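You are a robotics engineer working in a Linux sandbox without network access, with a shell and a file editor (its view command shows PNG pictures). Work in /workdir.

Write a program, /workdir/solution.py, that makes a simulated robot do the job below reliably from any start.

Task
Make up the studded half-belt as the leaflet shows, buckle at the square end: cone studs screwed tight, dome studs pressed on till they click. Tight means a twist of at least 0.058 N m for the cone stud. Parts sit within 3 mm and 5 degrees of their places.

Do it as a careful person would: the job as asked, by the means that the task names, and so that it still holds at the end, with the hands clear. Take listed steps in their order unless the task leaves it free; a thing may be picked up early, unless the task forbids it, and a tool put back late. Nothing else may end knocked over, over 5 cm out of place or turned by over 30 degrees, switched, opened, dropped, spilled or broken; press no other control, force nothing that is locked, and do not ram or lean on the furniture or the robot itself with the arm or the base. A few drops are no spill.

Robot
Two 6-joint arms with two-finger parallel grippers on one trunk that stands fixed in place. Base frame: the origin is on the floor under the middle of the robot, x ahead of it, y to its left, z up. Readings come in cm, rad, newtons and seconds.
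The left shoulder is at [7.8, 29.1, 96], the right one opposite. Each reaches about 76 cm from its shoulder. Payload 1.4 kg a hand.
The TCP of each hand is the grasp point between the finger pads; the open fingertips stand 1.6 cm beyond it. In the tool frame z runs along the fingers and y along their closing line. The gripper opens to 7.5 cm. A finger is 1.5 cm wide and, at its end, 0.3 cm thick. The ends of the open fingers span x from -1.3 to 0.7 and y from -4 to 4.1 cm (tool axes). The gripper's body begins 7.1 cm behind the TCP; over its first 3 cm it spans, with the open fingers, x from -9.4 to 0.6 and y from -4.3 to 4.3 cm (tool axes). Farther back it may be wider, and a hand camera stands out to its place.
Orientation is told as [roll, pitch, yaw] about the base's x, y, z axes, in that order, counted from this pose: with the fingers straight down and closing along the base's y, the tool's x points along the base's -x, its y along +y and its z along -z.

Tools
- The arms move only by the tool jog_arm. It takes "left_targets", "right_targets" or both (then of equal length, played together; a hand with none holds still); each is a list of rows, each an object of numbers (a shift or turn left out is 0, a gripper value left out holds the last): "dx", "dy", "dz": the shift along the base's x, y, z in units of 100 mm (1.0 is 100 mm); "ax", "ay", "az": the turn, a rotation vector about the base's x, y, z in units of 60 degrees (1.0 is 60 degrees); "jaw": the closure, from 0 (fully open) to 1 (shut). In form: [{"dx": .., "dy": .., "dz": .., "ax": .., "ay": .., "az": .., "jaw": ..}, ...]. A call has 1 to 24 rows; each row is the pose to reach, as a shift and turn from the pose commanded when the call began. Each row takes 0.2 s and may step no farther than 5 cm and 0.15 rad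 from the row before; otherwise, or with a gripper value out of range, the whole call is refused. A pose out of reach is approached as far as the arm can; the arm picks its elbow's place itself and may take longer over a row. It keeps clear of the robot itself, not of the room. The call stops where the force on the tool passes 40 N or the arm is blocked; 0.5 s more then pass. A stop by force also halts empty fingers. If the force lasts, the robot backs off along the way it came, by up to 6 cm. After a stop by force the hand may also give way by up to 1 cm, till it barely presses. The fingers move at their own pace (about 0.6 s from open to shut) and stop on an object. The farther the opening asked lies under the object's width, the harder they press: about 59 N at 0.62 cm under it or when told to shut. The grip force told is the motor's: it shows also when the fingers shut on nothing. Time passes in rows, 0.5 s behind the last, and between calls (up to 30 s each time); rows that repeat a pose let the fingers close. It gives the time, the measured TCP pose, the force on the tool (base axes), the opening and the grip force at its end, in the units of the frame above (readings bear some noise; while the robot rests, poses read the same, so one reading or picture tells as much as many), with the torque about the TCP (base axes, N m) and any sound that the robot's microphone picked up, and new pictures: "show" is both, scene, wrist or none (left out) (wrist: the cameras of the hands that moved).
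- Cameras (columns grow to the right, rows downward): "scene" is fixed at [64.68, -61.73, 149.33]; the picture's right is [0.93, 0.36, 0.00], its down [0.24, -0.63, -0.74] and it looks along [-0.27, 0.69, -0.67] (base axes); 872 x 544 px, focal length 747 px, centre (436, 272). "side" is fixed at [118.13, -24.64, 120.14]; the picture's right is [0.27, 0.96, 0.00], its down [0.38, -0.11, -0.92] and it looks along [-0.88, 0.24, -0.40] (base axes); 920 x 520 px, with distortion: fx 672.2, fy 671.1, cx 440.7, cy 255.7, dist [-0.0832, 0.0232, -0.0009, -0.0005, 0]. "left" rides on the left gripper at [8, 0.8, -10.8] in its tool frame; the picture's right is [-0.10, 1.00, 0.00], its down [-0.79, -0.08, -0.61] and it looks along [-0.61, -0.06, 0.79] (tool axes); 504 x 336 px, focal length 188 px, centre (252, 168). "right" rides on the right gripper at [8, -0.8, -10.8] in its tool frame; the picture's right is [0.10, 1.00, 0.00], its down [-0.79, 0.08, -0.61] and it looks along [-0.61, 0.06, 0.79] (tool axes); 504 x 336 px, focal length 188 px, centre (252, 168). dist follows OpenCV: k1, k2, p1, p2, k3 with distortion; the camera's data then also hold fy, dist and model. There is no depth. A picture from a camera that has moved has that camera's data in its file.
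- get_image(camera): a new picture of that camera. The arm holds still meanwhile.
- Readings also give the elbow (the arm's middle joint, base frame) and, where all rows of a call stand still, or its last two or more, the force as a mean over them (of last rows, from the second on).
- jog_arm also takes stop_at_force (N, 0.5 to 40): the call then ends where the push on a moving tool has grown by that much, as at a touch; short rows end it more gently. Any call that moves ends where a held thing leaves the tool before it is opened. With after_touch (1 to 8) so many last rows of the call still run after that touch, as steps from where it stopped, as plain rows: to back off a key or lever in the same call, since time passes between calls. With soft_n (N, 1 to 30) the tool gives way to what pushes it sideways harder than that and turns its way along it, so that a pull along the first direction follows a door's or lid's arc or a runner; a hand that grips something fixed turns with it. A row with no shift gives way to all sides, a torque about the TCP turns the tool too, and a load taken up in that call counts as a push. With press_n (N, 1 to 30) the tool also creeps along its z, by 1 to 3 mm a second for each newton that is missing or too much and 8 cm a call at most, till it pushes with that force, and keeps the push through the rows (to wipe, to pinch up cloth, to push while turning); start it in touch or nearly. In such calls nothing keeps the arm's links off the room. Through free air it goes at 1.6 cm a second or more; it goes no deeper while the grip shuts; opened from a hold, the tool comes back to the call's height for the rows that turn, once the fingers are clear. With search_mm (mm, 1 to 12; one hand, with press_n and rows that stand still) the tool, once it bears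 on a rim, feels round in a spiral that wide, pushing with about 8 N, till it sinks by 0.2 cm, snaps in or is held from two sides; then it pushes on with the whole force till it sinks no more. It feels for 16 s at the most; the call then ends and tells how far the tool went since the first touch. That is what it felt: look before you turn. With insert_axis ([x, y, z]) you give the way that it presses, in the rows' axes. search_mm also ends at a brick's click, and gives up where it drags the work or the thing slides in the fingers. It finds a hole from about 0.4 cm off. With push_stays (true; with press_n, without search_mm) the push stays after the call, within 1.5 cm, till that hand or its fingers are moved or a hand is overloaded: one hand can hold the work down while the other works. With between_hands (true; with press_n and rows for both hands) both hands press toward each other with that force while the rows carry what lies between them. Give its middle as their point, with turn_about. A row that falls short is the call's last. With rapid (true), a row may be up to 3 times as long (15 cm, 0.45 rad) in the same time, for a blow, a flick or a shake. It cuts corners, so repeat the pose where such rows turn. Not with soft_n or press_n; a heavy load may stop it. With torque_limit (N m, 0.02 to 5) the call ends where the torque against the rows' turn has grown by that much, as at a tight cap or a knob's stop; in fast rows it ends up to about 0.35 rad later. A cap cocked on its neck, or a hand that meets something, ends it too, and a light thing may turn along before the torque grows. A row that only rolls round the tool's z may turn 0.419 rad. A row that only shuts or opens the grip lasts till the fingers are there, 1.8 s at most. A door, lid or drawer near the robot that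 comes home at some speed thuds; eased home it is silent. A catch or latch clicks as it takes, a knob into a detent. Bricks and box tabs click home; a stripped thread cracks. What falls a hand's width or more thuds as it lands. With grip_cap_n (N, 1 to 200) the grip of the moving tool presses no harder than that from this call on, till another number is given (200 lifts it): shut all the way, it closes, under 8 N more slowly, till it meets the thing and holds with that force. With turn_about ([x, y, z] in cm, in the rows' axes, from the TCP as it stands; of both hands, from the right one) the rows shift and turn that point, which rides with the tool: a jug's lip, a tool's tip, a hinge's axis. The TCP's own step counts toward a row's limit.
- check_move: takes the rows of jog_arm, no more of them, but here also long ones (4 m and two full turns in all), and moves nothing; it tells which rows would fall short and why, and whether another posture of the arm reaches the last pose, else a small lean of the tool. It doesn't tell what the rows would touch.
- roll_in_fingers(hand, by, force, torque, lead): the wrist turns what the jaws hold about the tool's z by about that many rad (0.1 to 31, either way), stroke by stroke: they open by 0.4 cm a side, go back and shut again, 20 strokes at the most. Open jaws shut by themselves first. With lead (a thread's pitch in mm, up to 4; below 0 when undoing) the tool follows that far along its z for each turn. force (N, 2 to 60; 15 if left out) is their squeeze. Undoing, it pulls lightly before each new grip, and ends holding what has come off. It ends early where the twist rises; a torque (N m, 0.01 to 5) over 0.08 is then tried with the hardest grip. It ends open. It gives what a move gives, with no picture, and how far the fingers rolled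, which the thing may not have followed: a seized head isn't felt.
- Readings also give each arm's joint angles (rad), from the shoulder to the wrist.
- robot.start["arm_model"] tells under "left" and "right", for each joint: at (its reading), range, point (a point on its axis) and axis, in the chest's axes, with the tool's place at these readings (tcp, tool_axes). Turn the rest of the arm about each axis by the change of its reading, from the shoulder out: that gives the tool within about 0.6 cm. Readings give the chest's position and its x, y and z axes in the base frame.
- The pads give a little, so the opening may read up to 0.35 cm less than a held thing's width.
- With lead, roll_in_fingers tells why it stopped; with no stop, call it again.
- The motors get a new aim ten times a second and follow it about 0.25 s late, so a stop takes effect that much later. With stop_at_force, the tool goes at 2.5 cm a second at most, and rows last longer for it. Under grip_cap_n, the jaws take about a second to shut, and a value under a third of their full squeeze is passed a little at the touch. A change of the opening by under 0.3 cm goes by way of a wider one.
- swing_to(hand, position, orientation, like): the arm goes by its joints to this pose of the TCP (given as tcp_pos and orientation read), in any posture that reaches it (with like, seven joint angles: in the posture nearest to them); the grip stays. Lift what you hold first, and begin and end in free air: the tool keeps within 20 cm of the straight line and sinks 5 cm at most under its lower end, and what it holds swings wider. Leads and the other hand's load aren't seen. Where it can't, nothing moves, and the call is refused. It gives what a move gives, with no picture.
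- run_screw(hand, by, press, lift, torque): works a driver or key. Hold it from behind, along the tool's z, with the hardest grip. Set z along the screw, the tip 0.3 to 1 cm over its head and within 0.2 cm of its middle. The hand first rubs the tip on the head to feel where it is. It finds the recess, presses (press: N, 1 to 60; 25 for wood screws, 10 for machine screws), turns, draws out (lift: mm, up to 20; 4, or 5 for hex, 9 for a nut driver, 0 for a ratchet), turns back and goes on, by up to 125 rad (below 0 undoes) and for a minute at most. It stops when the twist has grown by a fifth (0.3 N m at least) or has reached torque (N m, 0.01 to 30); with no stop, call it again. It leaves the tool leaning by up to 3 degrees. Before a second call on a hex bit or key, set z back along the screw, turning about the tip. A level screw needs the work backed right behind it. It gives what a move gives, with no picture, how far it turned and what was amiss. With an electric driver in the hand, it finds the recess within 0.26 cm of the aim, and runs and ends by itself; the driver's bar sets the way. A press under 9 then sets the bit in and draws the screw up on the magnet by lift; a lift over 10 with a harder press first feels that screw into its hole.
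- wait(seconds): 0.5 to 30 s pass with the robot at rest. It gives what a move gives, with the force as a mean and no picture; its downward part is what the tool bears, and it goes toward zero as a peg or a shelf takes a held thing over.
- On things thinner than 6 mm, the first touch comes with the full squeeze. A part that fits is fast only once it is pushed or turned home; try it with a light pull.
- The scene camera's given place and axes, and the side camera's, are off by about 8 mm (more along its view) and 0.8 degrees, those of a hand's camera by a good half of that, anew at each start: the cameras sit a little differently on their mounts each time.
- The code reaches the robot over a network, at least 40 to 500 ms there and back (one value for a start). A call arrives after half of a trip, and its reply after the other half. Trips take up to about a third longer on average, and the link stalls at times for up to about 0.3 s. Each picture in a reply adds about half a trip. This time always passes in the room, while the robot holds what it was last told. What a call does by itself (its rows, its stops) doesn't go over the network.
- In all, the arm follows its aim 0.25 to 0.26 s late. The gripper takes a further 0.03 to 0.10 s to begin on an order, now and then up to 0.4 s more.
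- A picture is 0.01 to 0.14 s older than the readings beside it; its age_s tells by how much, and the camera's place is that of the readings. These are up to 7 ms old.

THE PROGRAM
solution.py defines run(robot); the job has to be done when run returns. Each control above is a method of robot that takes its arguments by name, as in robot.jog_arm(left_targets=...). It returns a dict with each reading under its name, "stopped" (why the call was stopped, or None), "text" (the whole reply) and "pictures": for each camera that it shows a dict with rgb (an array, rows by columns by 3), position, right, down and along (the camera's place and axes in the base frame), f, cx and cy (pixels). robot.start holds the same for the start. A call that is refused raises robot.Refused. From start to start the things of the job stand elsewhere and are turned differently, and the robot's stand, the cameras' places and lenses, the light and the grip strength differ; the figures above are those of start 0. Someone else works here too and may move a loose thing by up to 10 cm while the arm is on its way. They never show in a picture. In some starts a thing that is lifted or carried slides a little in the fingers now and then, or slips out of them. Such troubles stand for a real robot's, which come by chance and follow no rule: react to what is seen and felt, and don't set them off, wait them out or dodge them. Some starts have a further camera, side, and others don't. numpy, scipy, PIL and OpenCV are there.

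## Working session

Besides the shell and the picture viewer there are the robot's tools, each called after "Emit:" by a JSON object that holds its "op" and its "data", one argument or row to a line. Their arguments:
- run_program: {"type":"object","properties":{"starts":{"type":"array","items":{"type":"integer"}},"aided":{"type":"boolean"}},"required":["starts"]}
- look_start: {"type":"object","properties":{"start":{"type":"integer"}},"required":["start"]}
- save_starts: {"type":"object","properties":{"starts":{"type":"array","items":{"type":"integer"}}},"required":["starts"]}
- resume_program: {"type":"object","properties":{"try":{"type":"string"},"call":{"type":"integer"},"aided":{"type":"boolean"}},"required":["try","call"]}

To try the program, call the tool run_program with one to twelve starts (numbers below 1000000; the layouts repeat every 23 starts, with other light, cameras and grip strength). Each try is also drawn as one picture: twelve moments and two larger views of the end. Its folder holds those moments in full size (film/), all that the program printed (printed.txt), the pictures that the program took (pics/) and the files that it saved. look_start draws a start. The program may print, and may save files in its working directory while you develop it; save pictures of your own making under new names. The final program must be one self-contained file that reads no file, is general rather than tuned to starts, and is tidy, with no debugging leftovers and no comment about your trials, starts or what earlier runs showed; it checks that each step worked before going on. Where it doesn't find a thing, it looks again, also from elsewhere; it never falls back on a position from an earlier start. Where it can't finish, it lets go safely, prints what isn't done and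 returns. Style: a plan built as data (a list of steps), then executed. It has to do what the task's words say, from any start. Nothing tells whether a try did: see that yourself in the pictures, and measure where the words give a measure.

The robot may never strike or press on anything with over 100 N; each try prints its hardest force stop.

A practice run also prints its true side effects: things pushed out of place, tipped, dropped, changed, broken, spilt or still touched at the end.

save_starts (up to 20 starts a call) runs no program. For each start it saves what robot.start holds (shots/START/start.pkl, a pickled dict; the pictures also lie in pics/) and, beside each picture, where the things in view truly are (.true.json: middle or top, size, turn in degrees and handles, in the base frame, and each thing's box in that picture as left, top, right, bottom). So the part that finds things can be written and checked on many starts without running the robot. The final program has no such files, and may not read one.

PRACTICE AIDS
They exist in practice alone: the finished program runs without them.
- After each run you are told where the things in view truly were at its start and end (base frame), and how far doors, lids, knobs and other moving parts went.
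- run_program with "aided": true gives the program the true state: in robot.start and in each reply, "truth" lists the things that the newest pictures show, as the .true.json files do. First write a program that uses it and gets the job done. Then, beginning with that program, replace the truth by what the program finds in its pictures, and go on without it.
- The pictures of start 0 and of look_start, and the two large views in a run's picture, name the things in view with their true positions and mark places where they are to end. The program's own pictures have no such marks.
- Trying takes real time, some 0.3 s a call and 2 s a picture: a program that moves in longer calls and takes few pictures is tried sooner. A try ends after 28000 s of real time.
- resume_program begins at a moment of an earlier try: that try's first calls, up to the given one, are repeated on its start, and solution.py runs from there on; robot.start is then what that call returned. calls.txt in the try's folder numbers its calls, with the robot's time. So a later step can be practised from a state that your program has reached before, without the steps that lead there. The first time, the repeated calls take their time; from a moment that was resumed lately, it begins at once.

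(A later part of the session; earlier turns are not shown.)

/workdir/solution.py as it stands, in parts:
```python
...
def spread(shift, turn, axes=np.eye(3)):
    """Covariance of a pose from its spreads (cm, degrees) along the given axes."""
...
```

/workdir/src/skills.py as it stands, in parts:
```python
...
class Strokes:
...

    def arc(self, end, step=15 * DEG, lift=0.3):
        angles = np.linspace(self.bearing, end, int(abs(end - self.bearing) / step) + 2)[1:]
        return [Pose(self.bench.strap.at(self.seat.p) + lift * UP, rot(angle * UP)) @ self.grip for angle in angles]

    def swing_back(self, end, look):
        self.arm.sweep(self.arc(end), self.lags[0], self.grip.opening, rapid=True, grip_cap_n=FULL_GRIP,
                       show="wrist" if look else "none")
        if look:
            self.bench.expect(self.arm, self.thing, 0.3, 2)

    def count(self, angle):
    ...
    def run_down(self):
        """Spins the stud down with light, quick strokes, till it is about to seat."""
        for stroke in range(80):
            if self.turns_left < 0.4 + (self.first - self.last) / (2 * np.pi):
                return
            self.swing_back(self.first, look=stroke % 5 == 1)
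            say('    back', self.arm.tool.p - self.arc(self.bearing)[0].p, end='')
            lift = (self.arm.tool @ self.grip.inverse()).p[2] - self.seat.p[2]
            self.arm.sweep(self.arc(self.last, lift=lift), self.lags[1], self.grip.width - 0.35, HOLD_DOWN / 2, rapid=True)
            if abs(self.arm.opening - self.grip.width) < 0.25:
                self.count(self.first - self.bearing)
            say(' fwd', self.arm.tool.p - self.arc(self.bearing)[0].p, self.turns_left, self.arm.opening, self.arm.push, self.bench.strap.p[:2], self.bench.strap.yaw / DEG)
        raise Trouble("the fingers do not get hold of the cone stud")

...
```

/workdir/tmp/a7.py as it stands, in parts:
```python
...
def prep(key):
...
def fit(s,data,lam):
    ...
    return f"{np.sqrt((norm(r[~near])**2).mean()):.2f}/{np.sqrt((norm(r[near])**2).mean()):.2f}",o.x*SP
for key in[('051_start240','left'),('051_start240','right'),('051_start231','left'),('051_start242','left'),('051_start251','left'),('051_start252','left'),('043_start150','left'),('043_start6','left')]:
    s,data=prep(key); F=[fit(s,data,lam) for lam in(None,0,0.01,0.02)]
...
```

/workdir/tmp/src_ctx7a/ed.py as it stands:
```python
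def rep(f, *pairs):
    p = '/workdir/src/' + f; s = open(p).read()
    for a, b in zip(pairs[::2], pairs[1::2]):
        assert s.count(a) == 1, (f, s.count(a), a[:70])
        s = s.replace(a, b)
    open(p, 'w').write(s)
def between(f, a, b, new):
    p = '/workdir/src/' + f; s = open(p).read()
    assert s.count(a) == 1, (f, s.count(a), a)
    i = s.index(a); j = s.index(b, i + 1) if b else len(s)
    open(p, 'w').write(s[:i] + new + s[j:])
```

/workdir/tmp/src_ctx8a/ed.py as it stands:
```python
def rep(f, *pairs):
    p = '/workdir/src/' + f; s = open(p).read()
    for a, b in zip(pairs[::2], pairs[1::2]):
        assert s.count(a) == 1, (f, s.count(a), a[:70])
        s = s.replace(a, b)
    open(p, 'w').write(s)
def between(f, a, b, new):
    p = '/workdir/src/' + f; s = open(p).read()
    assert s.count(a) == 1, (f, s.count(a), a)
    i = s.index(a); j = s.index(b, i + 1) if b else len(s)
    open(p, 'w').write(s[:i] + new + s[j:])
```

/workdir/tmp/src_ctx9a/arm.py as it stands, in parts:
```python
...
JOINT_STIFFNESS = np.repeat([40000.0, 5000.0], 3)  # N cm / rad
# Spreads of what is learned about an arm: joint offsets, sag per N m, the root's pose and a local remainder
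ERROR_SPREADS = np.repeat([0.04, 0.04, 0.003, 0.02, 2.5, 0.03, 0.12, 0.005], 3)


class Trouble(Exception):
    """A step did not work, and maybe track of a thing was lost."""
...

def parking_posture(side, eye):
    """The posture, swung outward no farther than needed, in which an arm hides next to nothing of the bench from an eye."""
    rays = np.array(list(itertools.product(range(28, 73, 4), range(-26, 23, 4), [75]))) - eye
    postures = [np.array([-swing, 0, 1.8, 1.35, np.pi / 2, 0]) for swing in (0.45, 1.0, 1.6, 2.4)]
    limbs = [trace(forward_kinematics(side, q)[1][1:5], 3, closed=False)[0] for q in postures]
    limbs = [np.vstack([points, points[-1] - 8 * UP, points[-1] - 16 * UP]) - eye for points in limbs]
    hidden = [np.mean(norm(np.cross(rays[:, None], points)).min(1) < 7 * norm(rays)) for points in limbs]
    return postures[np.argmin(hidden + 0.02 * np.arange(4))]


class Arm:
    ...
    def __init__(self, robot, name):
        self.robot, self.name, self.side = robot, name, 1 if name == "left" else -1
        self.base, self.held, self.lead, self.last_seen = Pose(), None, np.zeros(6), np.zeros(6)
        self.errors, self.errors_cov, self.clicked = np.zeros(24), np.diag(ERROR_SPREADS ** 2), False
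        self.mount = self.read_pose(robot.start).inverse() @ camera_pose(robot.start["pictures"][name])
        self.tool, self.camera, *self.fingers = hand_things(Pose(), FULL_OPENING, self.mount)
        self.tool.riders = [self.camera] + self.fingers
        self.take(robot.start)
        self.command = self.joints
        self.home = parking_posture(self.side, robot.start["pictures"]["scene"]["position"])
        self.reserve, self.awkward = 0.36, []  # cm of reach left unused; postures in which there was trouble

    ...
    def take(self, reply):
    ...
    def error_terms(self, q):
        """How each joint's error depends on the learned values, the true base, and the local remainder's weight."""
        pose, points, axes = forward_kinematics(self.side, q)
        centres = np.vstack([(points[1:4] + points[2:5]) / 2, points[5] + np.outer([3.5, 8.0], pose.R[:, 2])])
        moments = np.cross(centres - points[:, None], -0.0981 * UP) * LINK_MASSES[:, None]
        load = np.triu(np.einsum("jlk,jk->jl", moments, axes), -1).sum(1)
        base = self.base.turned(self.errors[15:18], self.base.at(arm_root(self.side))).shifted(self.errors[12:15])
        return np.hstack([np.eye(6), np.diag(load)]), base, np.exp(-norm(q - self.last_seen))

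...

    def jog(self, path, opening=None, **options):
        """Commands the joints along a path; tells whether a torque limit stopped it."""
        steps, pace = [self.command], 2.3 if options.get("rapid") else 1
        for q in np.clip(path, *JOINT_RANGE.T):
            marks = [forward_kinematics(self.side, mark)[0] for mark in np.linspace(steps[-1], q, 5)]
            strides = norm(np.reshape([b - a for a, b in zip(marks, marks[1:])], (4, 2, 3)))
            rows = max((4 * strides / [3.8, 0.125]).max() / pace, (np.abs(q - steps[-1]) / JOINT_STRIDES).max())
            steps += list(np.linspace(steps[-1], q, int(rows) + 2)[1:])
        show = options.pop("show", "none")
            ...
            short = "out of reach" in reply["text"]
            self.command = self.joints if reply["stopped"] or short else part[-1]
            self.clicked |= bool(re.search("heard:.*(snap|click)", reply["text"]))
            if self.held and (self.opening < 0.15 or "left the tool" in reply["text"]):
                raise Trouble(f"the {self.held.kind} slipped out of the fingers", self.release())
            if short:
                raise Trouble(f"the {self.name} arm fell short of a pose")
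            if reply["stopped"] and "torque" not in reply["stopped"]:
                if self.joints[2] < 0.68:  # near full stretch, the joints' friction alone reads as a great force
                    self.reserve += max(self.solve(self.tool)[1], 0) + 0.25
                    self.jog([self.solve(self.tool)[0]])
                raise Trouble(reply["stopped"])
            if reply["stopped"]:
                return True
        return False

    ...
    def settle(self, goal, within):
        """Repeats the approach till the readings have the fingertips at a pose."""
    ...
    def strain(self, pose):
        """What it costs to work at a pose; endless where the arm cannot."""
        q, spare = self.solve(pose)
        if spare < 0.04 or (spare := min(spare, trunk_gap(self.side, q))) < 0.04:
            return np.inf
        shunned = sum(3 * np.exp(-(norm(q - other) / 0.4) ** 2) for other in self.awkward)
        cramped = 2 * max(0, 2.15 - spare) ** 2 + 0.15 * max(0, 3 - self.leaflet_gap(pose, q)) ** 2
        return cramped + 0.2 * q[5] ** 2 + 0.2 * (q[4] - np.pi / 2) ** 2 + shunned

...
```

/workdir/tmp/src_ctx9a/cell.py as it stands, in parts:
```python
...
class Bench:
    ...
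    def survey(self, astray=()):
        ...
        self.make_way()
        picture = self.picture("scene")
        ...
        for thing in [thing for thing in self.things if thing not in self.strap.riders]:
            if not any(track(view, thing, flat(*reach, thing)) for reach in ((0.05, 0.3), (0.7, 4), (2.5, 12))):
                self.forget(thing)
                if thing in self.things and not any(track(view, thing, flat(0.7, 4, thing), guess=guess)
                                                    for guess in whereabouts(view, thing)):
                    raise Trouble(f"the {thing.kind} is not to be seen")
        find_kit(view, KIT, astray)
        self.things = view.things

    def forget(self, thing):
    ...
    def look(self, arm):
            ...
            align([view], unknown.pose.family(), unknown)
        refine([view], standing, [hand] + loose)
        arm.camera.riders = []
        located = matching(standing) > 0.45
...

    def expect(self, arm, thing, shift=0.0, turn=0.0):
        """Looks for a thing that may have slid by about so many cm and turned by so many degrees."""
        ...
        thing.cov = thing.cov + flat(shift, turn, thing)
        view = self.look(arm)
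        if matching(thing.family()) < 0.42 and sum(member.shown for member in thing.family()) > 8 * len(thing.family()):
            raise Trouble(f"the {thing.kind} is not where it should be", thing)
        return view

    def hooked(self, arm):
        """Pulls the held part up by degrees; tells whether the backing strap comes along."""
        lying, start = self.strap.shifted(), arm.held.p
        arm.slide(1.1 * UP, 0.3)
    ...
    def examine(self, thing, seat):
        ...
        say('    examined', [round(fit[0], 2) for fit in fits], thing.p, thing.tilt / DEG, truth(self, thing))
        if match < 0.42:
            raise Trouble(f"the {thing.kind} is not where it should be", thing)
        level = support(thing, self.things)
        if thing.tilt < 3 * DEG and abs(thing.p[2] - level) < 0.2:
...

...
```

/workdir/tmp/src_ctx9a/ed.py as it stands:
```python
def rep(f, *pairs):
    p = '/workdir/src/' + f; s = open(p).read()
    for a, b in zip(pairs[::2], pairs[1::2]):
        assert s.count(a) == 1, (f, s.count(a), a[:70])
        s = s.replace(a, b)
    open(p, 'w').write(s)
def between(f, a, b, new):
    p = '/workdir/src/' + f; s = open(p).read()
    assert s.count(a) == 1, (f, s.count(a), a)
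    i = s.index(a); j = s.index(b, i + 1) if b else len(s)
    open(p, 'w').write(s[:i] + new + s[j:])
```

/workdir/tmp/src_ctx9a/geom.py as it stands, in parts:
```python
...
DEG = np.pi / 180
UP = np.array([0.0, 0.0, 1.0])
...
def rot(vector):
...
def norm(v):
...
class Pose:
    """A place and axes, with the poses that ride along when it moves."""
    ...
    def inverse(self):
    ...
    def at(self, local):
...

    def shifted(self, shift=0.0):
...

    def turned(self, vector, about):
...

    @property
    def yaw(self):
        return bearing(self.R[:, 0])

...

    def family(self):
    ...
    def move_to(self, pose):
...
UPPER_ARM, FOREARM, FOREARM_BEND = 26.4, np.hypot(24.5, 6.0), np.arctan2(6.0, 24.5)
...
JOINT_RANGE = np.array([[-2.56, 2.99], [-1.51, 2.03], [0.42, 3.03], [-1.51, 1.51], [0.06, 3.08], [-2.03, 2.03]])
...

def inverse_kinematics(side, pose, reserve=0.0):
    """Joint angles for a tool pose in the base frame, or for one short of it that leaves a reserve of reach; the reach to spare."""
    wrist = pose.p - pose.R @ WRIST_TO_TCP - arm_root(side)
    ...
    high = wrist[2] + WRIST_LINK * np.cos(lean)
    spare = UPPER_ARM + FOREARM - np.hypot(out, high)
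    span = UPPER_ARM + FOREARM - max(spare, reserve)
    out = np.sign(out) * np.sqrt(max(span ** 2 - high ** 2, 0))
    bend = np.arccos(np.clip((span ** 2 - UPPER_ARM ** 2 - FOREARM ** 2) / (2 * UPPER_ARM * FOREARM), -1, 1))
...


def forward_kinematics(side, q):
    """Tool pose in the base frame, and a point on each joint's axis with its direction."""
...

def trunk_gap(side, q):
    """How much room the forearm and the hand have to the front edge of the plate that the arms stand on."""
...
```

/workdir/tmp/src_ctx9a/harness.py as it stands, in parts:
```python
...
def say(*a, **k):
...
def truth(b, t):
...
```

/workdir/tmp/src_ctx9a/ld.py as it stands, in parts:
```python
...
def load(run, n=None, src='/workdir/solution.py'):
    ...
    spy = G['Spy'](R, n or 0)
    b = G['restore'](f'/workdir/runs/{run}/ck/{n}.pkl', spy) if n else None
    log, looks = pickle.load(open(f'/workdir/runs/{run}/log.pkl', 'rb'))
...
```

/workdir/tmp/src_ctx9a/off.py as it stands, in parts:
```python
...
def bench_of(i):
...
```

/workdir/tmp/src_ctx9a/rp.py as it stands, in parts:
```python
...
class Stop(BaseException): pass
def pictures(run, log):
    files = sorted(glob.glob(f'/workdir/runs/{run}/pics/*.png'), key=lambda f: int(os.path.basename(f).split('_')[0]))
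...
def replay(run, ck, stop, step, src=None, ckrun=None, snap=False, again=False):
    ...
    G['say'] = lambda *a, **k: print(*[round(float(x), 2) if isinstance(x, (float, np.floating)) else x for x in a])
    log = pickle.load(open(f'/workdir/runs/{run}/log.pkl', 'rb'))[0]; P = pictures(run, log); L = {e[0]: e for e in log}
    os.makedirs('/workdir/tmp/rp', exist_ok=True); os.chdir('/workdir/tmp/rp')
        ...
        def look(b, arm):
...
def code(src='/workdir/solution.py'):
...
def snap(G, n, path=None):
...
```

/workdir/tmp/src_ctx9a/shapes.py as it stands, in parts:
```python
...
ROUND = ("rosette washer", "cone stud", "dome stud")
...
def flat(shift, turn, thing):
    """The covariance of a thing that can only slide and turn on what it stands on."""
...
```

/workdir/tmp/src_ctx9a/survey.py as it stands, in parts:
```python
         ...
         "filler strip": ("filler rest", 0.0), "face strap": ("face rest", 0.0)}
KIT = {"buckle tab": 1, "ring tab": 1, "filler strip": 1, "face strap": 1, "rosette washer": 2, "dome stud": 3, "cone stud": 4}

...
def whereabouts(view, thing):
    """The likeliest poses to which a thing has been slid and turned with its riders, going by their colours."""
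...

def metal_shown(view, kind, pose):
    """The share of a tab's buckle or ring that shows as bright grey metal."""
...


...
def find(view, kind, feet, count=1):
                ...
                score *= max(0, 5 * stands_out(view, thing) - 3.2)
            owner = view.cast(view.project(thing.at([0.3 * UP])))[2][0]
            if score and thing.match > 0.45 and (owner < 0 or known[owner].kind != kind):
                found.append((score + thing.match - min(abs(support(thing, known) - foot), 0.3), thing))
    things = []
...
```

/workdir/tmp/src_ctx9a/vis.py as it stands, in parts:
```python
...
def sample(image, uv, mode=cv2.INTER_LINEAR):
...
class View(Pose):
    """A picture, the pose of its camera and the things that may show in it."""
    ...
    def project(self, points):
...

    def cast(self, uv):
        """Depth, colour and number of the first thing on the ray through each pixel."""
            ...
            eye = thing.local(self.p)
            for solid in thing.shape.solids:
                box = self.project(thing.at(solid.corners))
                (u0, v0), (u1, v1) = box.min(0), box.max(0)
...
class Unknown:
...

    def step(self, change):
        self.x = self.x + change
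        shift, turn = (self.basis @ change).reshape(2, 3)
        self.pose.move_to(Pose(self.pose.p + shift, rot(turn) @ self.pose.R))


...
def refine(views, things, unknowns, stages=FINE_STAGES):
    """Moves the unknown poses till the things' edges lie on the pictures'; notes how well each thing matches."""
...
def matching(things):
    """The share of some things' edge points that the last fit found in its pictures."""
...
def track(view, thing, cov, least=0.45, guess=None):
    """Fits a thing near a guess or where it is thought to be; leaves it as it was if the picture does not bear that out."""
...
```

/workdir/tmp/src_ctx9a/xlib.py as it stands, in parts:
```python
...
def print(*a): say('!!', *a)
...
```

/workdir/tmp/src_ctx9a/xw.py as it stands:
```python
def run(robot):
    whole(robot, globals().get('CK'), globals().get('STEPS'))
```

```bash
cd /workdir/src; export OPENBLAS_NUM_THREADS=1; sed -i '/^for key in\[/,$d' ../tmp/a7.py; cat >> ../tmp/a7.py <<'E'
from multiprocessing import Pool
def one(key):
    s,data=prep(key)
    return (key,s,len(data),*fit(s,data,0.01)) if len(data)>=12 else None
R=[r for r in Pool(2).map(one,list(D)) if r]; pickle.dump(R,open('/workdir/tmp/armfits.pkl','wb'))
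E=np.array([r[4] for r in R]); print(len(R),[r[3] for r in R]); print('rms',np.sqrt((E**2).mean(0))/np.repeat([DEG,DEG,.001,.001,1,DEG,1],3)); print('mean',E.mean(0)/np.repeat([DEG,DEG,.001,.001,1,DEG,1],3))
def res(x):
    q=np.array([x[0],x[1],x[2],np.pi-x[1]-x[2]-x[3],np.pi/2,0]); out=[]
    for _,s,_,_,e in R:
        pose,points,axes=forward_kinematics(s,q); out.append(e[12:15]+e[:6]@np.cross(axes,pose.p-points))
    return np.array(out)
o=least_squares(lambda x:res(x).ravel(),[0,.3,1.6,0]); print(o.x,res(o.x).mean(0),res(o.x).std(0)); print(res([0,0,1.8,0]).std(0),res([0,.3,1.8,0]).std(0))
E
time python ../tmp/a7.py 2>&1 | grep -v -i -E "warn|ret ="
```

```text
  return f"{np.sqrt((norm(r[~near])**2).mean()):.2f}/{np.sqrt((norm(r[near])**2).mean()):.2f}",o.x*SP
38 ['0.08/0.10', '0.11/0.14', '0.09/0.24', '0.13/0.10', '0.12/0.08', '0.10/0.12', '0.10/0.07', '0.14/0.15', '0.08/0.11', '0.13/0.11', '0.10/0.09', '0.09/0.07', '0.09/0.09', '0.12/0.11', '0.10/0.11', '0.08/0.08', '0.10/0.10', '0.07/0.04', '0.11/0.16', '0.09/0.07', '0.08/0.07', '0.12/0.28', '0.10/0.08', '0.10/0.18', '0.11/0.07', '0.13/0.20', '0.08/0.07', '0.07/0.17', '0.10/0.07', '0.12/nan', '0.09/0.14', '0.13/0.13', '0.09/0.06', '0.12/0.08', '0.11/0.09', '0.14/0.12', '0.08/0.05', '0.23/0.32']
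rms [0.56 0.61 0.44 2.62 1.51 2.06 0.   0.76 0.93 6.94 9.05 0.   1.16 0.27 0.25 0.13 0.53 0.01 0.1  0.05 0.02]
mean [-0.18 -0.23  0.32 -0.12 -0.09  0.81 -0.    0.68  0.57  6.72  3.81  0.    0.18  0.03  0.14 -0.01 -0.4   0.   -0.02 -0.01  0.  ]
[ 0.05 -0.01  2.1   0.04] [ 0.08 -0.02  0.1 ] [0.19 0.19 0.16]
[0.2  0.2  0.16] [0.18 0.16 0.2 ]
real	0m30.423s
user	0m56.715s
sys	0m0.120s
```

```bash
cd /workdir/src; export OPENBLAS_NUM_THREADS=1; python - <<'E'
from ed import *
rep('geom.py',
'''def inverse_kinematics(side, pose, reserve=0.0):
    """Joint angles for a tool pose in the base frame, or for one short of it that leaves a reserve of reach; the reach to spare."""''',
'''def inverse_kinematics(side, pose, reserve=0.0, flex=(0, 0, 0)):
    """Joint angles for a tool pose in the base frame, or for one short of it that leaves a reserve of reach; the reach to spare.

    flex is a shift by which the joints give way; near full stretch, it uses up some of the reach.
    """''',
'''    spare = UPPER_ARM + FOREARM - np.hypot(out, high)
    span = UPPER_ARM + FOREARM - max(spare, reserve)
''','''    lost = abs(rot(azimuth * UP) @ [out, 0, high] @ flex) / np.hypot(out, high)
    spare = UPPER_ARM + FOREARM - np.hypot(out, high) - lost
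    kept = max(spare, reserve) + lost
    span = UPPER_ARM + FOREARM - (kept + np.sqrt(kept ** 2 - lost ** 2)) / 2
''',
'''def trunk_gap(''','''def jacobian(pose, points, axes):
    """How the tool shifts and turns with each joint."""
    return np.hstack([np.cross(axes, pose.p - points), axes]).T


def trunk_gap(''')
rep('arm.py',
'''# Spreads of what is learned about an arm: joint offsets, sag per N m, the root's pose and a local remainder
ERROR_SPREADS = np.repeat([0.04, 0.04, 0.003, 0.02, 2.5, 0.03, 0.12, 0.005], 3)
''','''# What is learned about an arm: joint offsets, sag per N m and flex, the root's pose, and a remainder near the last look
ERROR_SPREADS = np.repeat([0.015, 0.05, 0.0015, 0.01, 0.25, 1.8, 0.015, 0.12, 0.005], 3)
JOINT_ERRORS, FLEX, ROOT_ERROR, REMAINDER = slice(15), slice(12, 15), slice(15, 21), slice(21, 27)
''',
'''def parking_posture(''','''def unlearned_errors(side):
    """The covariance of an arm's errors before any look. In a middle posture, the flex makes up for the joints' offsets."""
    root = np.diag(ERROR_SPREADS)
    root[FLEX] -= jacobian(*forward_kinematics(side, [0, 0, 2.1, 1.0, np.pi / 2, 0]))[:3] @ root[:6]
    return root @ root.T


def parking_posture(''',
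'np.zeros(24), np.diag(ERROR_SPREADS ** 2), False','np.zeros_like(ERROR_SPREADS), unlearned_errors(self.side), False',
'''                if self.joints[2] < 0.68:  # near full stretch, the joints' friction alone reads as a great force
                    self.reserve += max(self.solve(self.tool)[1], 0) + 0.25
''','''                if (spare := self.solve(self.tool)[1]) < 0.9:  # near full stretch, the joints' friction reads as a great force
                    self.reserve += max(spare, 0) + 0.25
''',
'''        q, spare = self.solve(pose)
        if spare < 0.04''','''        q, spare = self.solve(pose, 2)
        if spare < 0.04''')
between('arm.py','        base = self.base.turned(self.errors[15:18]','    def jog(','''        J = jacobian(pose, points, axes) * np.repeat([[1], [100]], 3, 0)
        flex = np.linalg.solve(J @ J.T + np.eye(6), J)[:3].T
        base = self.base.moved(self.errors[ROOT_ERROR], self.root)
        return np.hstack([np.eye(6), np.diag(load), flex]), base, np.exp(-norm(q - self.last_seen))

    def model(self, q):
        """The true tool pose at some joint readings, and its derivative by the learned values."""
        terms, base, nearness = self.error_terms(q)
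        pose, points, axes = forward_kinematics(self.side, q + terms @ self.errors[JOINT_ERRORS])
        pose, points, axes = base @ pose, base.at(points), axes @ base.R.T
        by_base = np.eye(6)
        by_base[:3, 3:] = np.cross(np.eye(3), pose.p - points[0]).T
        slopes = np.hstack([jacobian(pose, points, axes) @ terms, by_base, nearness * np.eye(6)])
        return pose.moved(nearness * self.errors[REMAINDER], pose.p), slopes

    def solve(self, pose, rounds=4):
        """The joint readings that bring the tool to a true pose, and how many cm inside its reach that is."""
        aim = pose
        for left in range(rounds, -1, -1):
            q, spare = inverse_kinematics(self.side, self.base.inverse() @ aim, self.reserve, self.errors[FLEX])
            if left:
                aim = aim.moved(pose - self.model(q)[0], aim.p)
        room = np.minimum(q - JOINT_RANGE[:, 0], JOINT_RANGE[:, 1] - q).min()
        return q, min(spare - self.reserve, 10 * room - 0.4)

    def doubt(self):
        """Moves the remainder to the present posture; gives the covariance of the tool's pose there."""
        fade = np.ones_like(self.errors)
        fade[REMAINDER] = self.error_terms(self.joints)[2]
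        self.errors, self.last_seen = self.errors * fade, self.joints
        fade[REMAINDER] *= 0.9
        self.errors_cov = self.errors_cov * np.outer(fade, fade) + np.diag((1 - fade ** 2) * ERROR_SPREADS ** 2)
        J = self.model(self.joints)[1]
        return J @ self.errors_cov @ J.T + spread(0.12, 0.4)

    def learn(self, cov):
        """Takes in that the tool has been seen at its present pose, with this covariance."""
        before = self.errors
        for _ in range(3):
            pose, J = self.model(self.joints)
            gain = self.errors_cov @ J.T @ np.linalg.inv(J @ self.errors_cov @ J.T + 3 * cov + spread(0.02, 0.08))
            self.errors = before + gain @ (self.tool - pose + J @ (self.errors - before))
        self.errors_cov = self.errors_cov - gain @ J @ self.errors_cov
        self.errors[REMAINDER] += self.tool - self.model(self.joints)[0]

''')
rep('geom.py','''    @property
    def yaw(self):''','''    def moved(self, change, about):
        return self.turned(change[3:], about).shifted(change[:3])

    @property
    def yaw(self):''')
rep('vis.py','''        shift, turn = (self.basis @ change).reshape(2, 3)
        self.pose.move_to(Pose(self.pose.p + shift, rot(turn) @ self.pose.R))
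''','''        self.pose.move_to(self.pose.moved(self.basis @ change, self.pose.p))
''')
E
python build.py xw.py
cat > t14.py <<'E'
"""innovations of the arm model on logged looks, old vs new code; solve accuracy"""
import sys,time; sys.path.insert(0,'/workdir/src')
from rp import *
D=pickle.load(open('/workdir/tmp/armdata.pkl','rb')); start=pickle.load(open('/workdir/shots/0/start.pkl','rb'))
class R: pass
R.start=start
for src in('/workdir/runs/051_start240/solution.py','/workdir/solution.py'):
    G=code(src); Pose,norm=G['Pose'],G['norm']; I=[]; S=[]
    for key,rows in D.items():
        arm=G['Arm'](R,key[1]); arm.base=Pose(*rows[0][7:9])
        for i,(n,q,p,Rm,f,*_) in enumerate(rows):
            far=norm(q-arm.last_seen); arm.joints=q; e=Pose(p,Rm)-arm.model(q)[0]; arm.doubt(); arm.tool.move_to(Pose(p,Rm)); arm.learn(G['spread'](.02,.08))
            if i>2 and far>.5: I.append([i,q[2],norm(e[:3])])
            if (i%20==5 or q[2]<.75 and i%3==0) and 'runs' not in src:
                t=time.time(); q4,sp=arm.solve(arm.tool); t=time.time()-t; q2,sp2=arm.solve(arm.tool,2); S.append([sp,norm((arm.model(q4)[0]-arm.tool)[:3]),abs(sp-sp2),t])
    I=np.array(I)
    for name,s in(('all',I[:,0]>0),('early',I[:,0]<6),('stretch',I[:,1]<.85)): print(name,s.sum(),np.percentile(I[s,2],[50,90,99,100]),end='; ')
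    print()
S=np.array(S)
for lo,hi in((-9,0),(0,.5),(.5,2),(2,99)): s=(S[:,0]>lo)&(S[:,0]<=hi); print(lo,hi,s.sum(),(S[s,1:].mean(0)*10),(S[s,1:].max(0)*10))
E
python t14.py
```

```text
1888 lines
all 841 [0.11 0.25 0.53 0.91]; early 80 [0.22 0.38 0.5  0.56]; stretch 117 [0.15 0.36 0.87 0.91]; 
all 841 [0.1  0.21 0.38 0.71]; early 80 [0.16 0.32 0.58 0.64]; stretch 117 [0.13 0.28 0.45 0.71]; 
-9 0 17 [1.7  3.38 0.02] [4.18 8.35 0.03]
0 0.5 24 [0.03 0.5  0.03] [0.52 7.23 0.04]
0.5 2 58 [0.   0.03 0.03] [0.   0.8  0.04]
2 99 117 [0.   0.01 0.03] [0.   0.14 0.05]
```

```bash
cd /workdir/src; export OPENBLAS_NUM_THREADS=1; python - <<'E'
from ed import *
rep('arm.py','''                aim = aim.moved(pose - self.model(q)[0], aim.p)
''','''                beyond = max(0, self.reserve - spare) * self.base.R @ rot(-self.side * q[0] * UP)[:, 0]
                aim = aim.moved(pose - self.model(q)[0].shifted(beyond), aim.p)
''')
E
python build.py xw.py; python t14.py | tail -4; cat t12.py
```

```text
1889 lines
-9 0 10 [1.82 0.01 0.03] [4.17 0.04 0.03]
0 0.5 31 [0.   0.02 0.03] [0.   0.15 0.04]
0.5 2 58 [0.   0.02 0.03] [0.   0.14 0.05]
2 99 117 [0.   0.01 0.03] [0.   0.14 0.05]
from off import *
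from job import leaflet
for i in map(int,sys.argv[1:]):
    b=bench_of(i); s=f'{i} park {-b.arms[0].home[0]} {-b.arms[1].home[0]}:'; t=time.time()
    for step in leaflet():
        seat=Pose([step.x,0,step.z],rot(step.yaw*UP)); thing=b.choose(step.part,seat)
        source, target = Site(b, thing, thing), Site(b, thing, (b.strap @ seat).shifted(1.15 * UP))
        c = plan_carry(b, source, target, grips(thing.kind)); limit = c.cost - 2 if c else 40
        r = limit > 4 and plan_relay(b, thing, source, target, limit)
        s+=f' {c.arm.name[0]}{c.cost:.0f}' if c else ' X'
        if r: s+=f'({type(r.grip).__name__[0]}{r.arm.name[0]}{r.cost:.0f}@{r.end.p[0]:.0f},{r.end.p[1]:.0f})'
        b.fix(thing,seat)
        if step.screwed:
            p=plan_strokes(b,thing,thing.p+0.15*UP); s+='/%d'%((p[2]-p[3])/DEG) if p else '/X'
    print(s,'%.0fs'%(time.time()-t),flush=True)
```

```bash
cd /workdir/src; export OPENBLAS_NUM_THREADS=1; python - <<'E'
from ed import *
rep('t12.py','''for i in map(int,sys.argv[1:]):
    b=bench_of(i); s=f'{i} park {-b.arms[0].home[0]} {-b.arms[1].home[0]}:'; t=time.time()
''','''off=[float(x) for x in sys.argv[1].split(',')]
for i in map(int,sys.argv[2:]):
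    b=bench_of(i); s=f'{i} {off}:'; t=time.time()
    for a,o in zip(b.arms,off): a.errors=a.errors_cov[3]/a.errors_cov[3,3]*o*DEG; a.take(a.reply)
''')
E
python - <<'E'
import pickle,numpy as np
R=pickle.load(open('/workdir/tmp/armfits.pkl','rb')); print(np.sort([r[4][12] for r in R]).round(1))
E
(python t12.py -5.5,-5.5 1 6 13 17 18 21 22 15 > ../tmp/o1.txt &  python t12.py -2.5,-2.5 1 6 13 17 18 21 22 15 > ../tmp/o2.txt; wait); cat ../tmp/o1.txt ../tmp/o2.txt
```

```text
[-2.5 -1.6 -1.4 -1.3 -1.3 -1.1 -0.9 -0.7 -0.7 -0.7 -0.7 -0.7 -0.5 -0.4
 -0.1 -0.1 -0.1 -0.   0.1  0.2  0.3  0.3  0.6  0.6  0.7  0.9  1.   1.
  1.   1.   1.4  1.5  1.5  1.6  1.7  1.8  1.8  2.8]
1 [-5.5, -5.5]: l0 X(Sl24@-26,-6) r10 l2 r1 r2 r2/54 r2/80 r1/119 l0/144 r1 r1 r1 60s
6 [-5.5, -5.5]: l0 X(Sl14@-28,0) l12(Gr3@-26,-4) l1 l0 r2 r2/49 l2/74 l0/160 l0/160 l1 l0 l0 56s
13 [-5.5, -5.5]: l0 X(Sr22@-26,0) r8 l1 l0 r2 r1/84 r1/99 l0/155 l0/160 r1 r1 l0 55s
17 [-5.5, -5.5]: l0 X r10 l2 r1 r2 r2/54 r2/80 r1/119 r0/144 r1 r1 r1 59s
18 [-5.5, -5.5]: l0 X r10 l2 r0 r2 r2/54 r2/79 r1/119 r0/144 r1 r1 r1 55s
21 [-5.5, -5.5]: l0 l25(Sl9@-28,-4) X(Gr6@-28,2) l1 l0 r5 r5/40 r2/45 l0/135 l0/160 r2 l1 l1 108s
22 [-5.5, -5.5]: l0 l23(Sl12@-28,-2) l8 l0 l0 l2 l2/64 l1/105 l0/160 l0/160 l0 l0 l0 65s
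15 [-5.5, -5.5]: l0 X(Sl9@-28,-2) l7 l1 l0 r2 r2/49 r2/74 l0/160 l0/160 l1 l0 l0 72s
1 [-2.5, -2.5]: l0 X(Sr12@-26,-4) r6 l2 r1 r2 r1/80 r1/99 r0/130 l0/160 r1 r1 r0 50s
6 [-2.5, -2.5]: l0 X(Sl10@-28,0) l6 l0 l0 r2 r2/79 l1/95 l0/160 l0/160 l1 l0 l0 38s
13 [-2.5, -2.5]: l0 X(Sr15@-28,4) r5 l1 l0 r1 r1/100 r1/115 l0/160 l0/160 r0 r0 l0 39s
17 [-2.5, -2.5]: l0 X(Sr14@-24,8) r6 l2 r1 r2 r1/80 r1/99 r0/130 r0/160 r1 r1 r0 51s
18 [-2.5, -2.5]: l0 X r7 l2 r0 r1 r1/80 r1/100 r0/130 r0/160 r1 r1 r0 46s
21 [-2.5, -2.5]: l0 l12 r18(Gr4@-28,-2) l1 l0 r2 r2/59 r2/74 l0/155 l0/160 r1 l1 l0 60s
22 [-2.5, -2.5]: l0 l11 l5 l0 l0 l1 l1/90 l1/119 l0/160 l0/160 l0 l0 l0 38s
15 [-2.5, -2.5]: l0 l16(Sl8@-28,4) l5 l0 l0 r2 r2/80 l1/100 l0/160 l0/160 l1 l0 l0 64s
```

```bash
cd /workdir/src; python - <<'E'
from ed import *
rep('vis.py','''    def step(self, change):
''','''    def narrow(self, factor):
        self.basis, self.x = self.basis / factor, self.x * factor

    def step(self, change):
''')
rep('cell.py','''        refine([view], standing, [hand] + loose)
''','''        hand.narrow(2.5)  # what the picture tells only weakly, the readings tell better
        refine([view], standing, [hand] + loose)
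''',
'''            if not any(track(view, thing, flat(*reach, thing)) for reach in ((0.05, 0.3), (0.7, 4), (2.5, 12))):
                self.forget(thing)
                if thing in self.things and not any(track(view, thing, flat(0.7, 4, thing), guess=guess)
                                                    for guess in whereabouts(view, thing)):
                    raise Trouble(f"the {thing.kind} is not to be seen")
''','''            if follow(view, thing, thing in (self.mat, self.strap)) < 0.45:
                self.forget(thing)
                if thing in self.things:
                    raise Trouble(f"the {thing.kind} is not to be seen")
''',
'''        view = self.look(arm)
        if matching(thing.family()) < 0.42 and sum(member.shown for member in thing.family()) > 8 * len(thing.family()):
            raise Trouble(f"the {thing.kind} is not where it should be", thing)
''','''        view = self.look(arm)
        match, in_view = matching(thing.family()), sum(member.shown for member in thing.family()) > 8 * len(thing.family())
        if in_view and match < 0.65 and thing is self.strap and track(view, thing, flat(1.2, 3, thing), max(0.6, match + 0.1)):
            say('    strap refound', match, thing.match, thing.p)
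            match = thing.match
        if in_view and match < 0.42:
            raise Trouble(f"the {thing.kind} is not where it should be", thing)
''',
'''        if match < 0.42:
            raise Trouble(f"the {thing.kind} is not where it should be", thing)
        level''','''        if match < 0.42 and max(tinted(view, thing) for view in views) < 0.75:
            raise Trouble(f"the {thing.kind} is not where it should be", thing)
        level''')
rep('survey.py','''def metal_shown(''','''def follow(view, thing, far):
    """Fits a thing where it was, else nearby or, if asked, far around; gives how well it matches at best."""
    searches = [(reach, None) for reach in ((0.05, 0.3), (0.7, 4), (2.5, 12))]
    thing.match = 0.0
    for reach, guess in searches + [((0.7, 4), guess) for guess in (whereabouts(view, thing) if far else [])]:
        if thing.match < (0.45 if thing.kind in ROUND else 0.85):
            track(view, thing, flat(*reach, thing), max(0.45, thing.match + 0.05), guess)
    return thing.match


def tinted(view, thing):
    """The share of a thing's pixels whose hue is more like its own than like that of what lies behind it."""
    uv = view.project(np.vstack([thing.p + share * (thing.corners - thing.p) for share in (0.5, 0.8)]))
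    _, own, owners = view.cast(uv)
    behind = view.cast(uv, thing)[1][:, :2]
    rows = (owners == view.things.index(thing)) & (norm(own[:, :2] - behind) > 0.3)
    seen = sample(view.gilded, uv)[:, :2]
    return np.sum(rows & (norm(seen - own[:, :2]) < norm(seen - behind))) / max(rows.sum(), 10)


def metal_shown(''',
'''            owner = view.cast(view.project(thing.at([0.3 * UP])))[2][0]
            if score and thing.match > 0.45 and (owner < 0 or known[owner].kind != kind):
''','''            sight = (thing.p - view.p) / norm(thing.p - view.p)
            seen_before = any(other.kind == kind and norm(np.cross(other.p - thing.p, sight)) < 0.8 for other in known)
            if score and thing.match > 0.45 and not seen_before:
''')
rep('vis.py','''    def cast(self, uv):''','''    def cast(self, uv, without=None):''',
'''            for solid in thing.shape.solids:
                box''','''            for solid in thing.shape.solids * (thing is not without):
                box''')
rep('skills.py','''        if look:
            self.bench.expect(self.arm, self.thing, 0.3, 2)
''','''        if look or self.astray:
            self.bench.expect(self.arm, self.thing, 0.3, 2)
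        if self.astray:
            self.arm.settle(self.arc(end)[-1], 0.2)
''','''    def arc(self''','''    @property
    def astray(self):
        return norm(self.arm.tool.p - self.arc(self.bearing)[0].p) > 0.4

    def arc(self''','look=stroke % 5 == 1','look=stroke % 4 == 0')
E
python build.py xw.py; cd ..; sh lg.sh 051_start245 235 287 125 | grep -v "hooked" | awk '/^#/{l=$0;next}{if(l)print l;l="";print}'; sh lg.sh 051_start252 80 100 125
```

```text
1923 lines
#235 r [-.07 0 -.13] .3 M.71
seat cone stud .73 [0 0 0] .0 strap [.41 .81 0] 2.16 [[-.08 -.1 .08] foot 2.0 tilt 0 yaw 39.0]
== cone stud 7.0 #235 t=578.9 real=1427
take Grip right cost .9 pitch 34 roll 0 at [0 0 .75] from [5.05 -15.31 0] to [7.41 1.07 2.88] spare 9.7 2.2
#236 r [.09 -.07 -.04] .1 M.75 cone stud:.0
!! Trouble: the cone stud is not where it should be
== cone stud 7.0 #240 t=None real=1441
#242 r [-.05 .07 .01] .3 M.87
examined [np.float64(.85)] [11.22 -18.72 .06] .0 [[-.13 .04 -.06] foot .0 tilt 0 yaw -97.0]
take Grip right cost 1.1 pitch 34 roll 0 at [0 0 .75] from [11.22 -18.72 0] to [7.3 .92 2.88] spare 10.4 2.4
#245 r [-.01 -.02 -.01] .2 M.70
got #247 F[0 -.6 -2.6] w1.2 g26.0
#256 r [.03 .05 .18] .2 M.68 held [0 0 0] m=.69 [[.03 .2 0] foot 2.5 tilt 1 yaw -126.0]
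sunk .01 ahead .55 [.08 .24 .77] [.08 .24 .77] #256 F[-6. -4.7 6.4] w1.2 g25.3
#268 r [.03 .08 .08] .2 M.67 held [0 0 0] m=.70 [[-.05 .16 .08] foot 2.5 tilt 0 yaw -126.0]
sunk -.01 ahead .43 [-.01 .16 .79] [-.01 .16 .79] #268 F[-2.9 -2.7 6.] w1.2 g26.1
#282 r [.05 .03 .12] .2 M.67 held [0 0 0] m=.73 [[-.12 .13 -.06] foot 2.5 tilt 1 yaw -126.0]
sunk -.05 ahead .46 [.06 .23 .83] [.06 .23 .83] #282 F[0 -.3 8.] w1.2 g25.1
#286 r [-.01 .01 .04] .2 M.70 held [0 0 0] m=.84 [[.02 .19 -.11] foot 3.6 tilt 0 yaw -126.0]
!! Trouble: the cone stud would not go over its posts
#80 l [.14 -.04 .04] .3 M.93
#83 l [-.01 -.01 .01] .1 M.93
got #85 F[2. 0 -2.5] w3.95 g22.5
#86 l [-.34 -.2 .32] 1.0 M.89 held [.02 0 .01] m=.88 [[-.2 -.05 -.16] foot 5.4 tilt 1 yaw -45.0]
#87 l [-.71 -.27 -.96] 2.2 M.93 held [-.01 0 -.01] m=.89 [[.08 .06 .05] foot 4.0 tilt 2 yaw -45.0]
#91 l [.53 .22 .57] 1.2 M.92 held [0 0 0] m=.92 [[-.04 -.03 .02] foot 3.6 tilt 1 yaw -45.0]
#94 l [.07 0 -.01] .1 M.92 held [-.01 0 .01] m=.91 [[-.08 .02 -.01] foot 3.1 tilt 0 yaw -45.0]
#100 l [.04 .06 .05] .1 M.88 held [.01 0 -.01] m=.90 [[-.03 .08 .02] foot 1.7 tilt 0 yaw -45.0]
sunk 1.08 ahead -.06 [.04 -.05 .35] [.04 -.11 .3] #100 F[-2.1 .5 .7] w3.95 g22.7
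```

```bash
cd /workdir/src; export OPENBLAS_NUM_THREADS=1; cat > /workdir/tmp/a1.py <<'E'
import sys,time; sys.path.insert(0,'/workdir/src')
from rp import *
G=code(); globals().update({k:v for k,v in G.items() if not k.startswith('__') and k not in('print','show','pictures')})
for run in ('051_start231','051_start240','051_start245'):
    log=pickle.load(open(f'/workdir/runs/{run}/log.pkl','rb'))[0]; P=pictures(run,log); L={e[0]:e for e in log}
    for n in [n for n in P if P[n][0]=='scene' and os.path.exists(f'/workdir/runs/{run}/ck/{n}.pkl')][:4]:
        b,_=snap(G,n,f'/workdir/runs/{run}/ck/{n}.pkl'); b.robot.truth=L[n][3]['truth']; v=b.scene; v.things=b.things; p=b.strap.p; t=time.time()
        M=[follow(v,th,th in(b.mat,b.strap)) for th in b.things if th not in b.strap.riders]
        print(run,n,np.array(M),b.strap.p-p,truth(b,b.strap.riders[0])[:30],'%.1fs'%(time.time()-t))
G2,b=replay('051_start241',108,131,5,snap=True)
for n in (128,129,130):
    b,arm=snap(G2,n); view=G2['_look'](b,arm); view.cast=lambda uv,w=None:View.cast(view,uv,w); th=min([t for t in b.things if t.kind=='rosette washer'],key=lambda t:-t.p[0]); o=[]
    for d in (0,.5,.5,1,2): th.move_to(th.shifted([-d,0,0])); o.append(tinted(view,th))
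    print(n,np.array(o))
E
python ../tmp/a1.py
```

```text
051_start231 37 [1.   0.96 0.99 0.87 0.89 0.87 0.97 0.83 0.98 0.83 0.78 0.98 1.   1.   1.   0.89 0.96 0.86 0.7 ] [-0. -0. -0.] [true-est [-0.18 -0.03  0.02]  4.5s
051_start231 439 [1.   0.81 0.99 0.99 1.   1.   1.   1.   1.   1.   1.  ] [-1.86 -0.03  0.  ] [true-est [-0.04  0.02  0.02]  12.5s
051_start231 446 [1.   0.81 0.99 0.99 1.   1.   1.   1.   1.   1.   1.  ] [-1.92 -0.05  0.  ] [true-est [-0.04  0.01  0.02]  11.7s
051_start231 496 [1.   0.81 0.99 0.99 1.   1.   1.   1.   1.   1.   1.   0.  ] [-1.21  0.01  0.  ] [true-est [-0.02  0.06  0.02]  11.3s
051_start240 45 [1.   0.92 1.   0.84 0.92 0.81 0.92 0.77 0.84 0.7  0.68 0.99 1.   1.   1.   0.86 0.76 0.74 0.72] [-0.01  0.    0.  ] [true-est [-0.22 -0.03  0.02]  5.3s
051_start240 253 [1.   0.74 1.   0.99 0.99 1.   1.   1.   1.   1.   0.86 0.72 0.69] [ 0.  0. -0.] [true-est [-0.22 -0.02  0.02]  12.4s
051_start240 386 [1.   0.74 1.   0.99 0.99 1.   1.   1.   1.   1.   0.86 0.76] [-0.01 -0.01  0.  ] [true-est [-0.2  -0.08  0.02]  12.4s
051_start240 639 [1.   0.74 1.   0.98 0.99 1.   1.   0.76] [-0.01  0.   -0.  ] [true-est [-0.14 -0.06  0.02]  12.0s
051_start245 240 [1.   0.76 1.   0.94 0.94 0.97 0.99 0.81 1.   1.   0.69 0.63 0.77] [-0.01 -0.01  0.  ] [true-est [-0.12 -0.04  0.02]  9.6s
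051_start245 297 [1.   0.76 1.   0.94 0.85 0.97 1.   1.   1.   1.   0.69 0.67 0.62] [-0.02  0.    0.  ] [true-est [-0.07 -0.02  0.02]  8.9s
Trouble the rosette washer is not where it should be
128 [0.86 0.85 0.54 0.17 0.  ]
129 [0.91 0.91 0.64 0.17 0.  ]
130 [0.91 0.82 0.55 0.12 0.  ]
```

```bash
cd /workdir; ls; wc -l src/*.py solution.py; cat src/build.py; cat brief.sh
```

```text
brief.sh
dev
last.sh
lg.sh
pics
runs
shots
solution.py
src
start0
tmp
   281 src/arm.py
    10 src/build.py
   231 src/cell.py
    18 src/cmd.py
    26 src/dbg.py
    11 src/dq.py
    11 src/ed.py
    36 src/fit2.py
    16 src/fr.py
   146 src/geom.py
   141 src/grasp.py
    78 src/harness.py
    82 src/job.py
    11 src/ld.py
    20 src/mont.py
    11 src/moved.py
    12 src/off.py
    53 src/rp.py
   191 src/shapes.py
   253 src/skills.py
   197 src/survey.py
    18 src/t1.py
    22 src/t10.py
    14 src/t11.py
    17 src/t12.py
    33 src/t13.py
    20 src/t14.py
    24 src/t2.py
    14 src/t3.py
    15 src/t4.py
    11 src/t5.py
    12 src/t6.py
    25 src/t7.py
    19 src/t8.py
    16 src/t9.py
     7 src/tr.py
   284 src/vis.py
     8 src/x1.py
    18 src/x2.py
    21 src/x3.py
    15 src/x4.py
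    11 src/x5.py
    20 src/x6.py
    17 src/x7.py
    11 src/x8.py
     9 src/x9.py
    34 src/xlib.py
     3 src/xp.py
     2 src/xw.py
  1922 solution.py
  4477 total
import sys,re
mods=['geom','shapes','vis','survey','arm','cell','grasp','skills','job']
import os
mods=[m for m in mods if os.path.exists(f'/workdir/src/{m}.py')]
src=[re.sub(r'^from (%s) import \*\n\n?'%'|'.join(mods),'',open(f'/workdir/src/{m}.py').read(),flags=re.M) for m in mods]
s='\n\n'.join(src)
if len(sys.argv)==1: s=re.sub(r'^ *say\(.*\n','',s,flags=re.M)
else:
    s+=open('/workdir/src/harness.py').read()+open('/workdir/src/xlib.py').read()+'\n'+'\n'.join(sys.argv[2:])+'\n'+open('/workdir/src/'+sys.argv[1]).read()
open('/workdir/solution.py','w').write(s); compile(s,'solution.py','exec'); print(len(s.split('\n')),'lines')
cd /workdir; date; n=${1:-$(ls runs | tail -1 | cut -d_ -f1)}; for d in runs/${n}_start*; do echo -n "${d#runs/}: "; python3 - $d <<'P'
import sys,re
n=0;o=[];step=''
for l in open(sys.argv[1]+'/out.txt'):
    m=re.search(r'#(\d+)',l)
    if m: n=m[1]
    if l.startswith('=='): step=l[3:7]+l.split('#')[0].split()[-1]+'#'+n
    if '!! Trouble' in l: o.append(f'[{step} @{n}] '+l.split('!! Trouble:')[1][:58].strip())
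    elif l.startswith('!!'): o.append(l[3:30].strip())
    elif re.match(r'\w*Error',l) or 'leant' in l or 'thud' in l or 'crack' in l: o.append(l[:90].strip())
print('; '.join(o))
P
done
```

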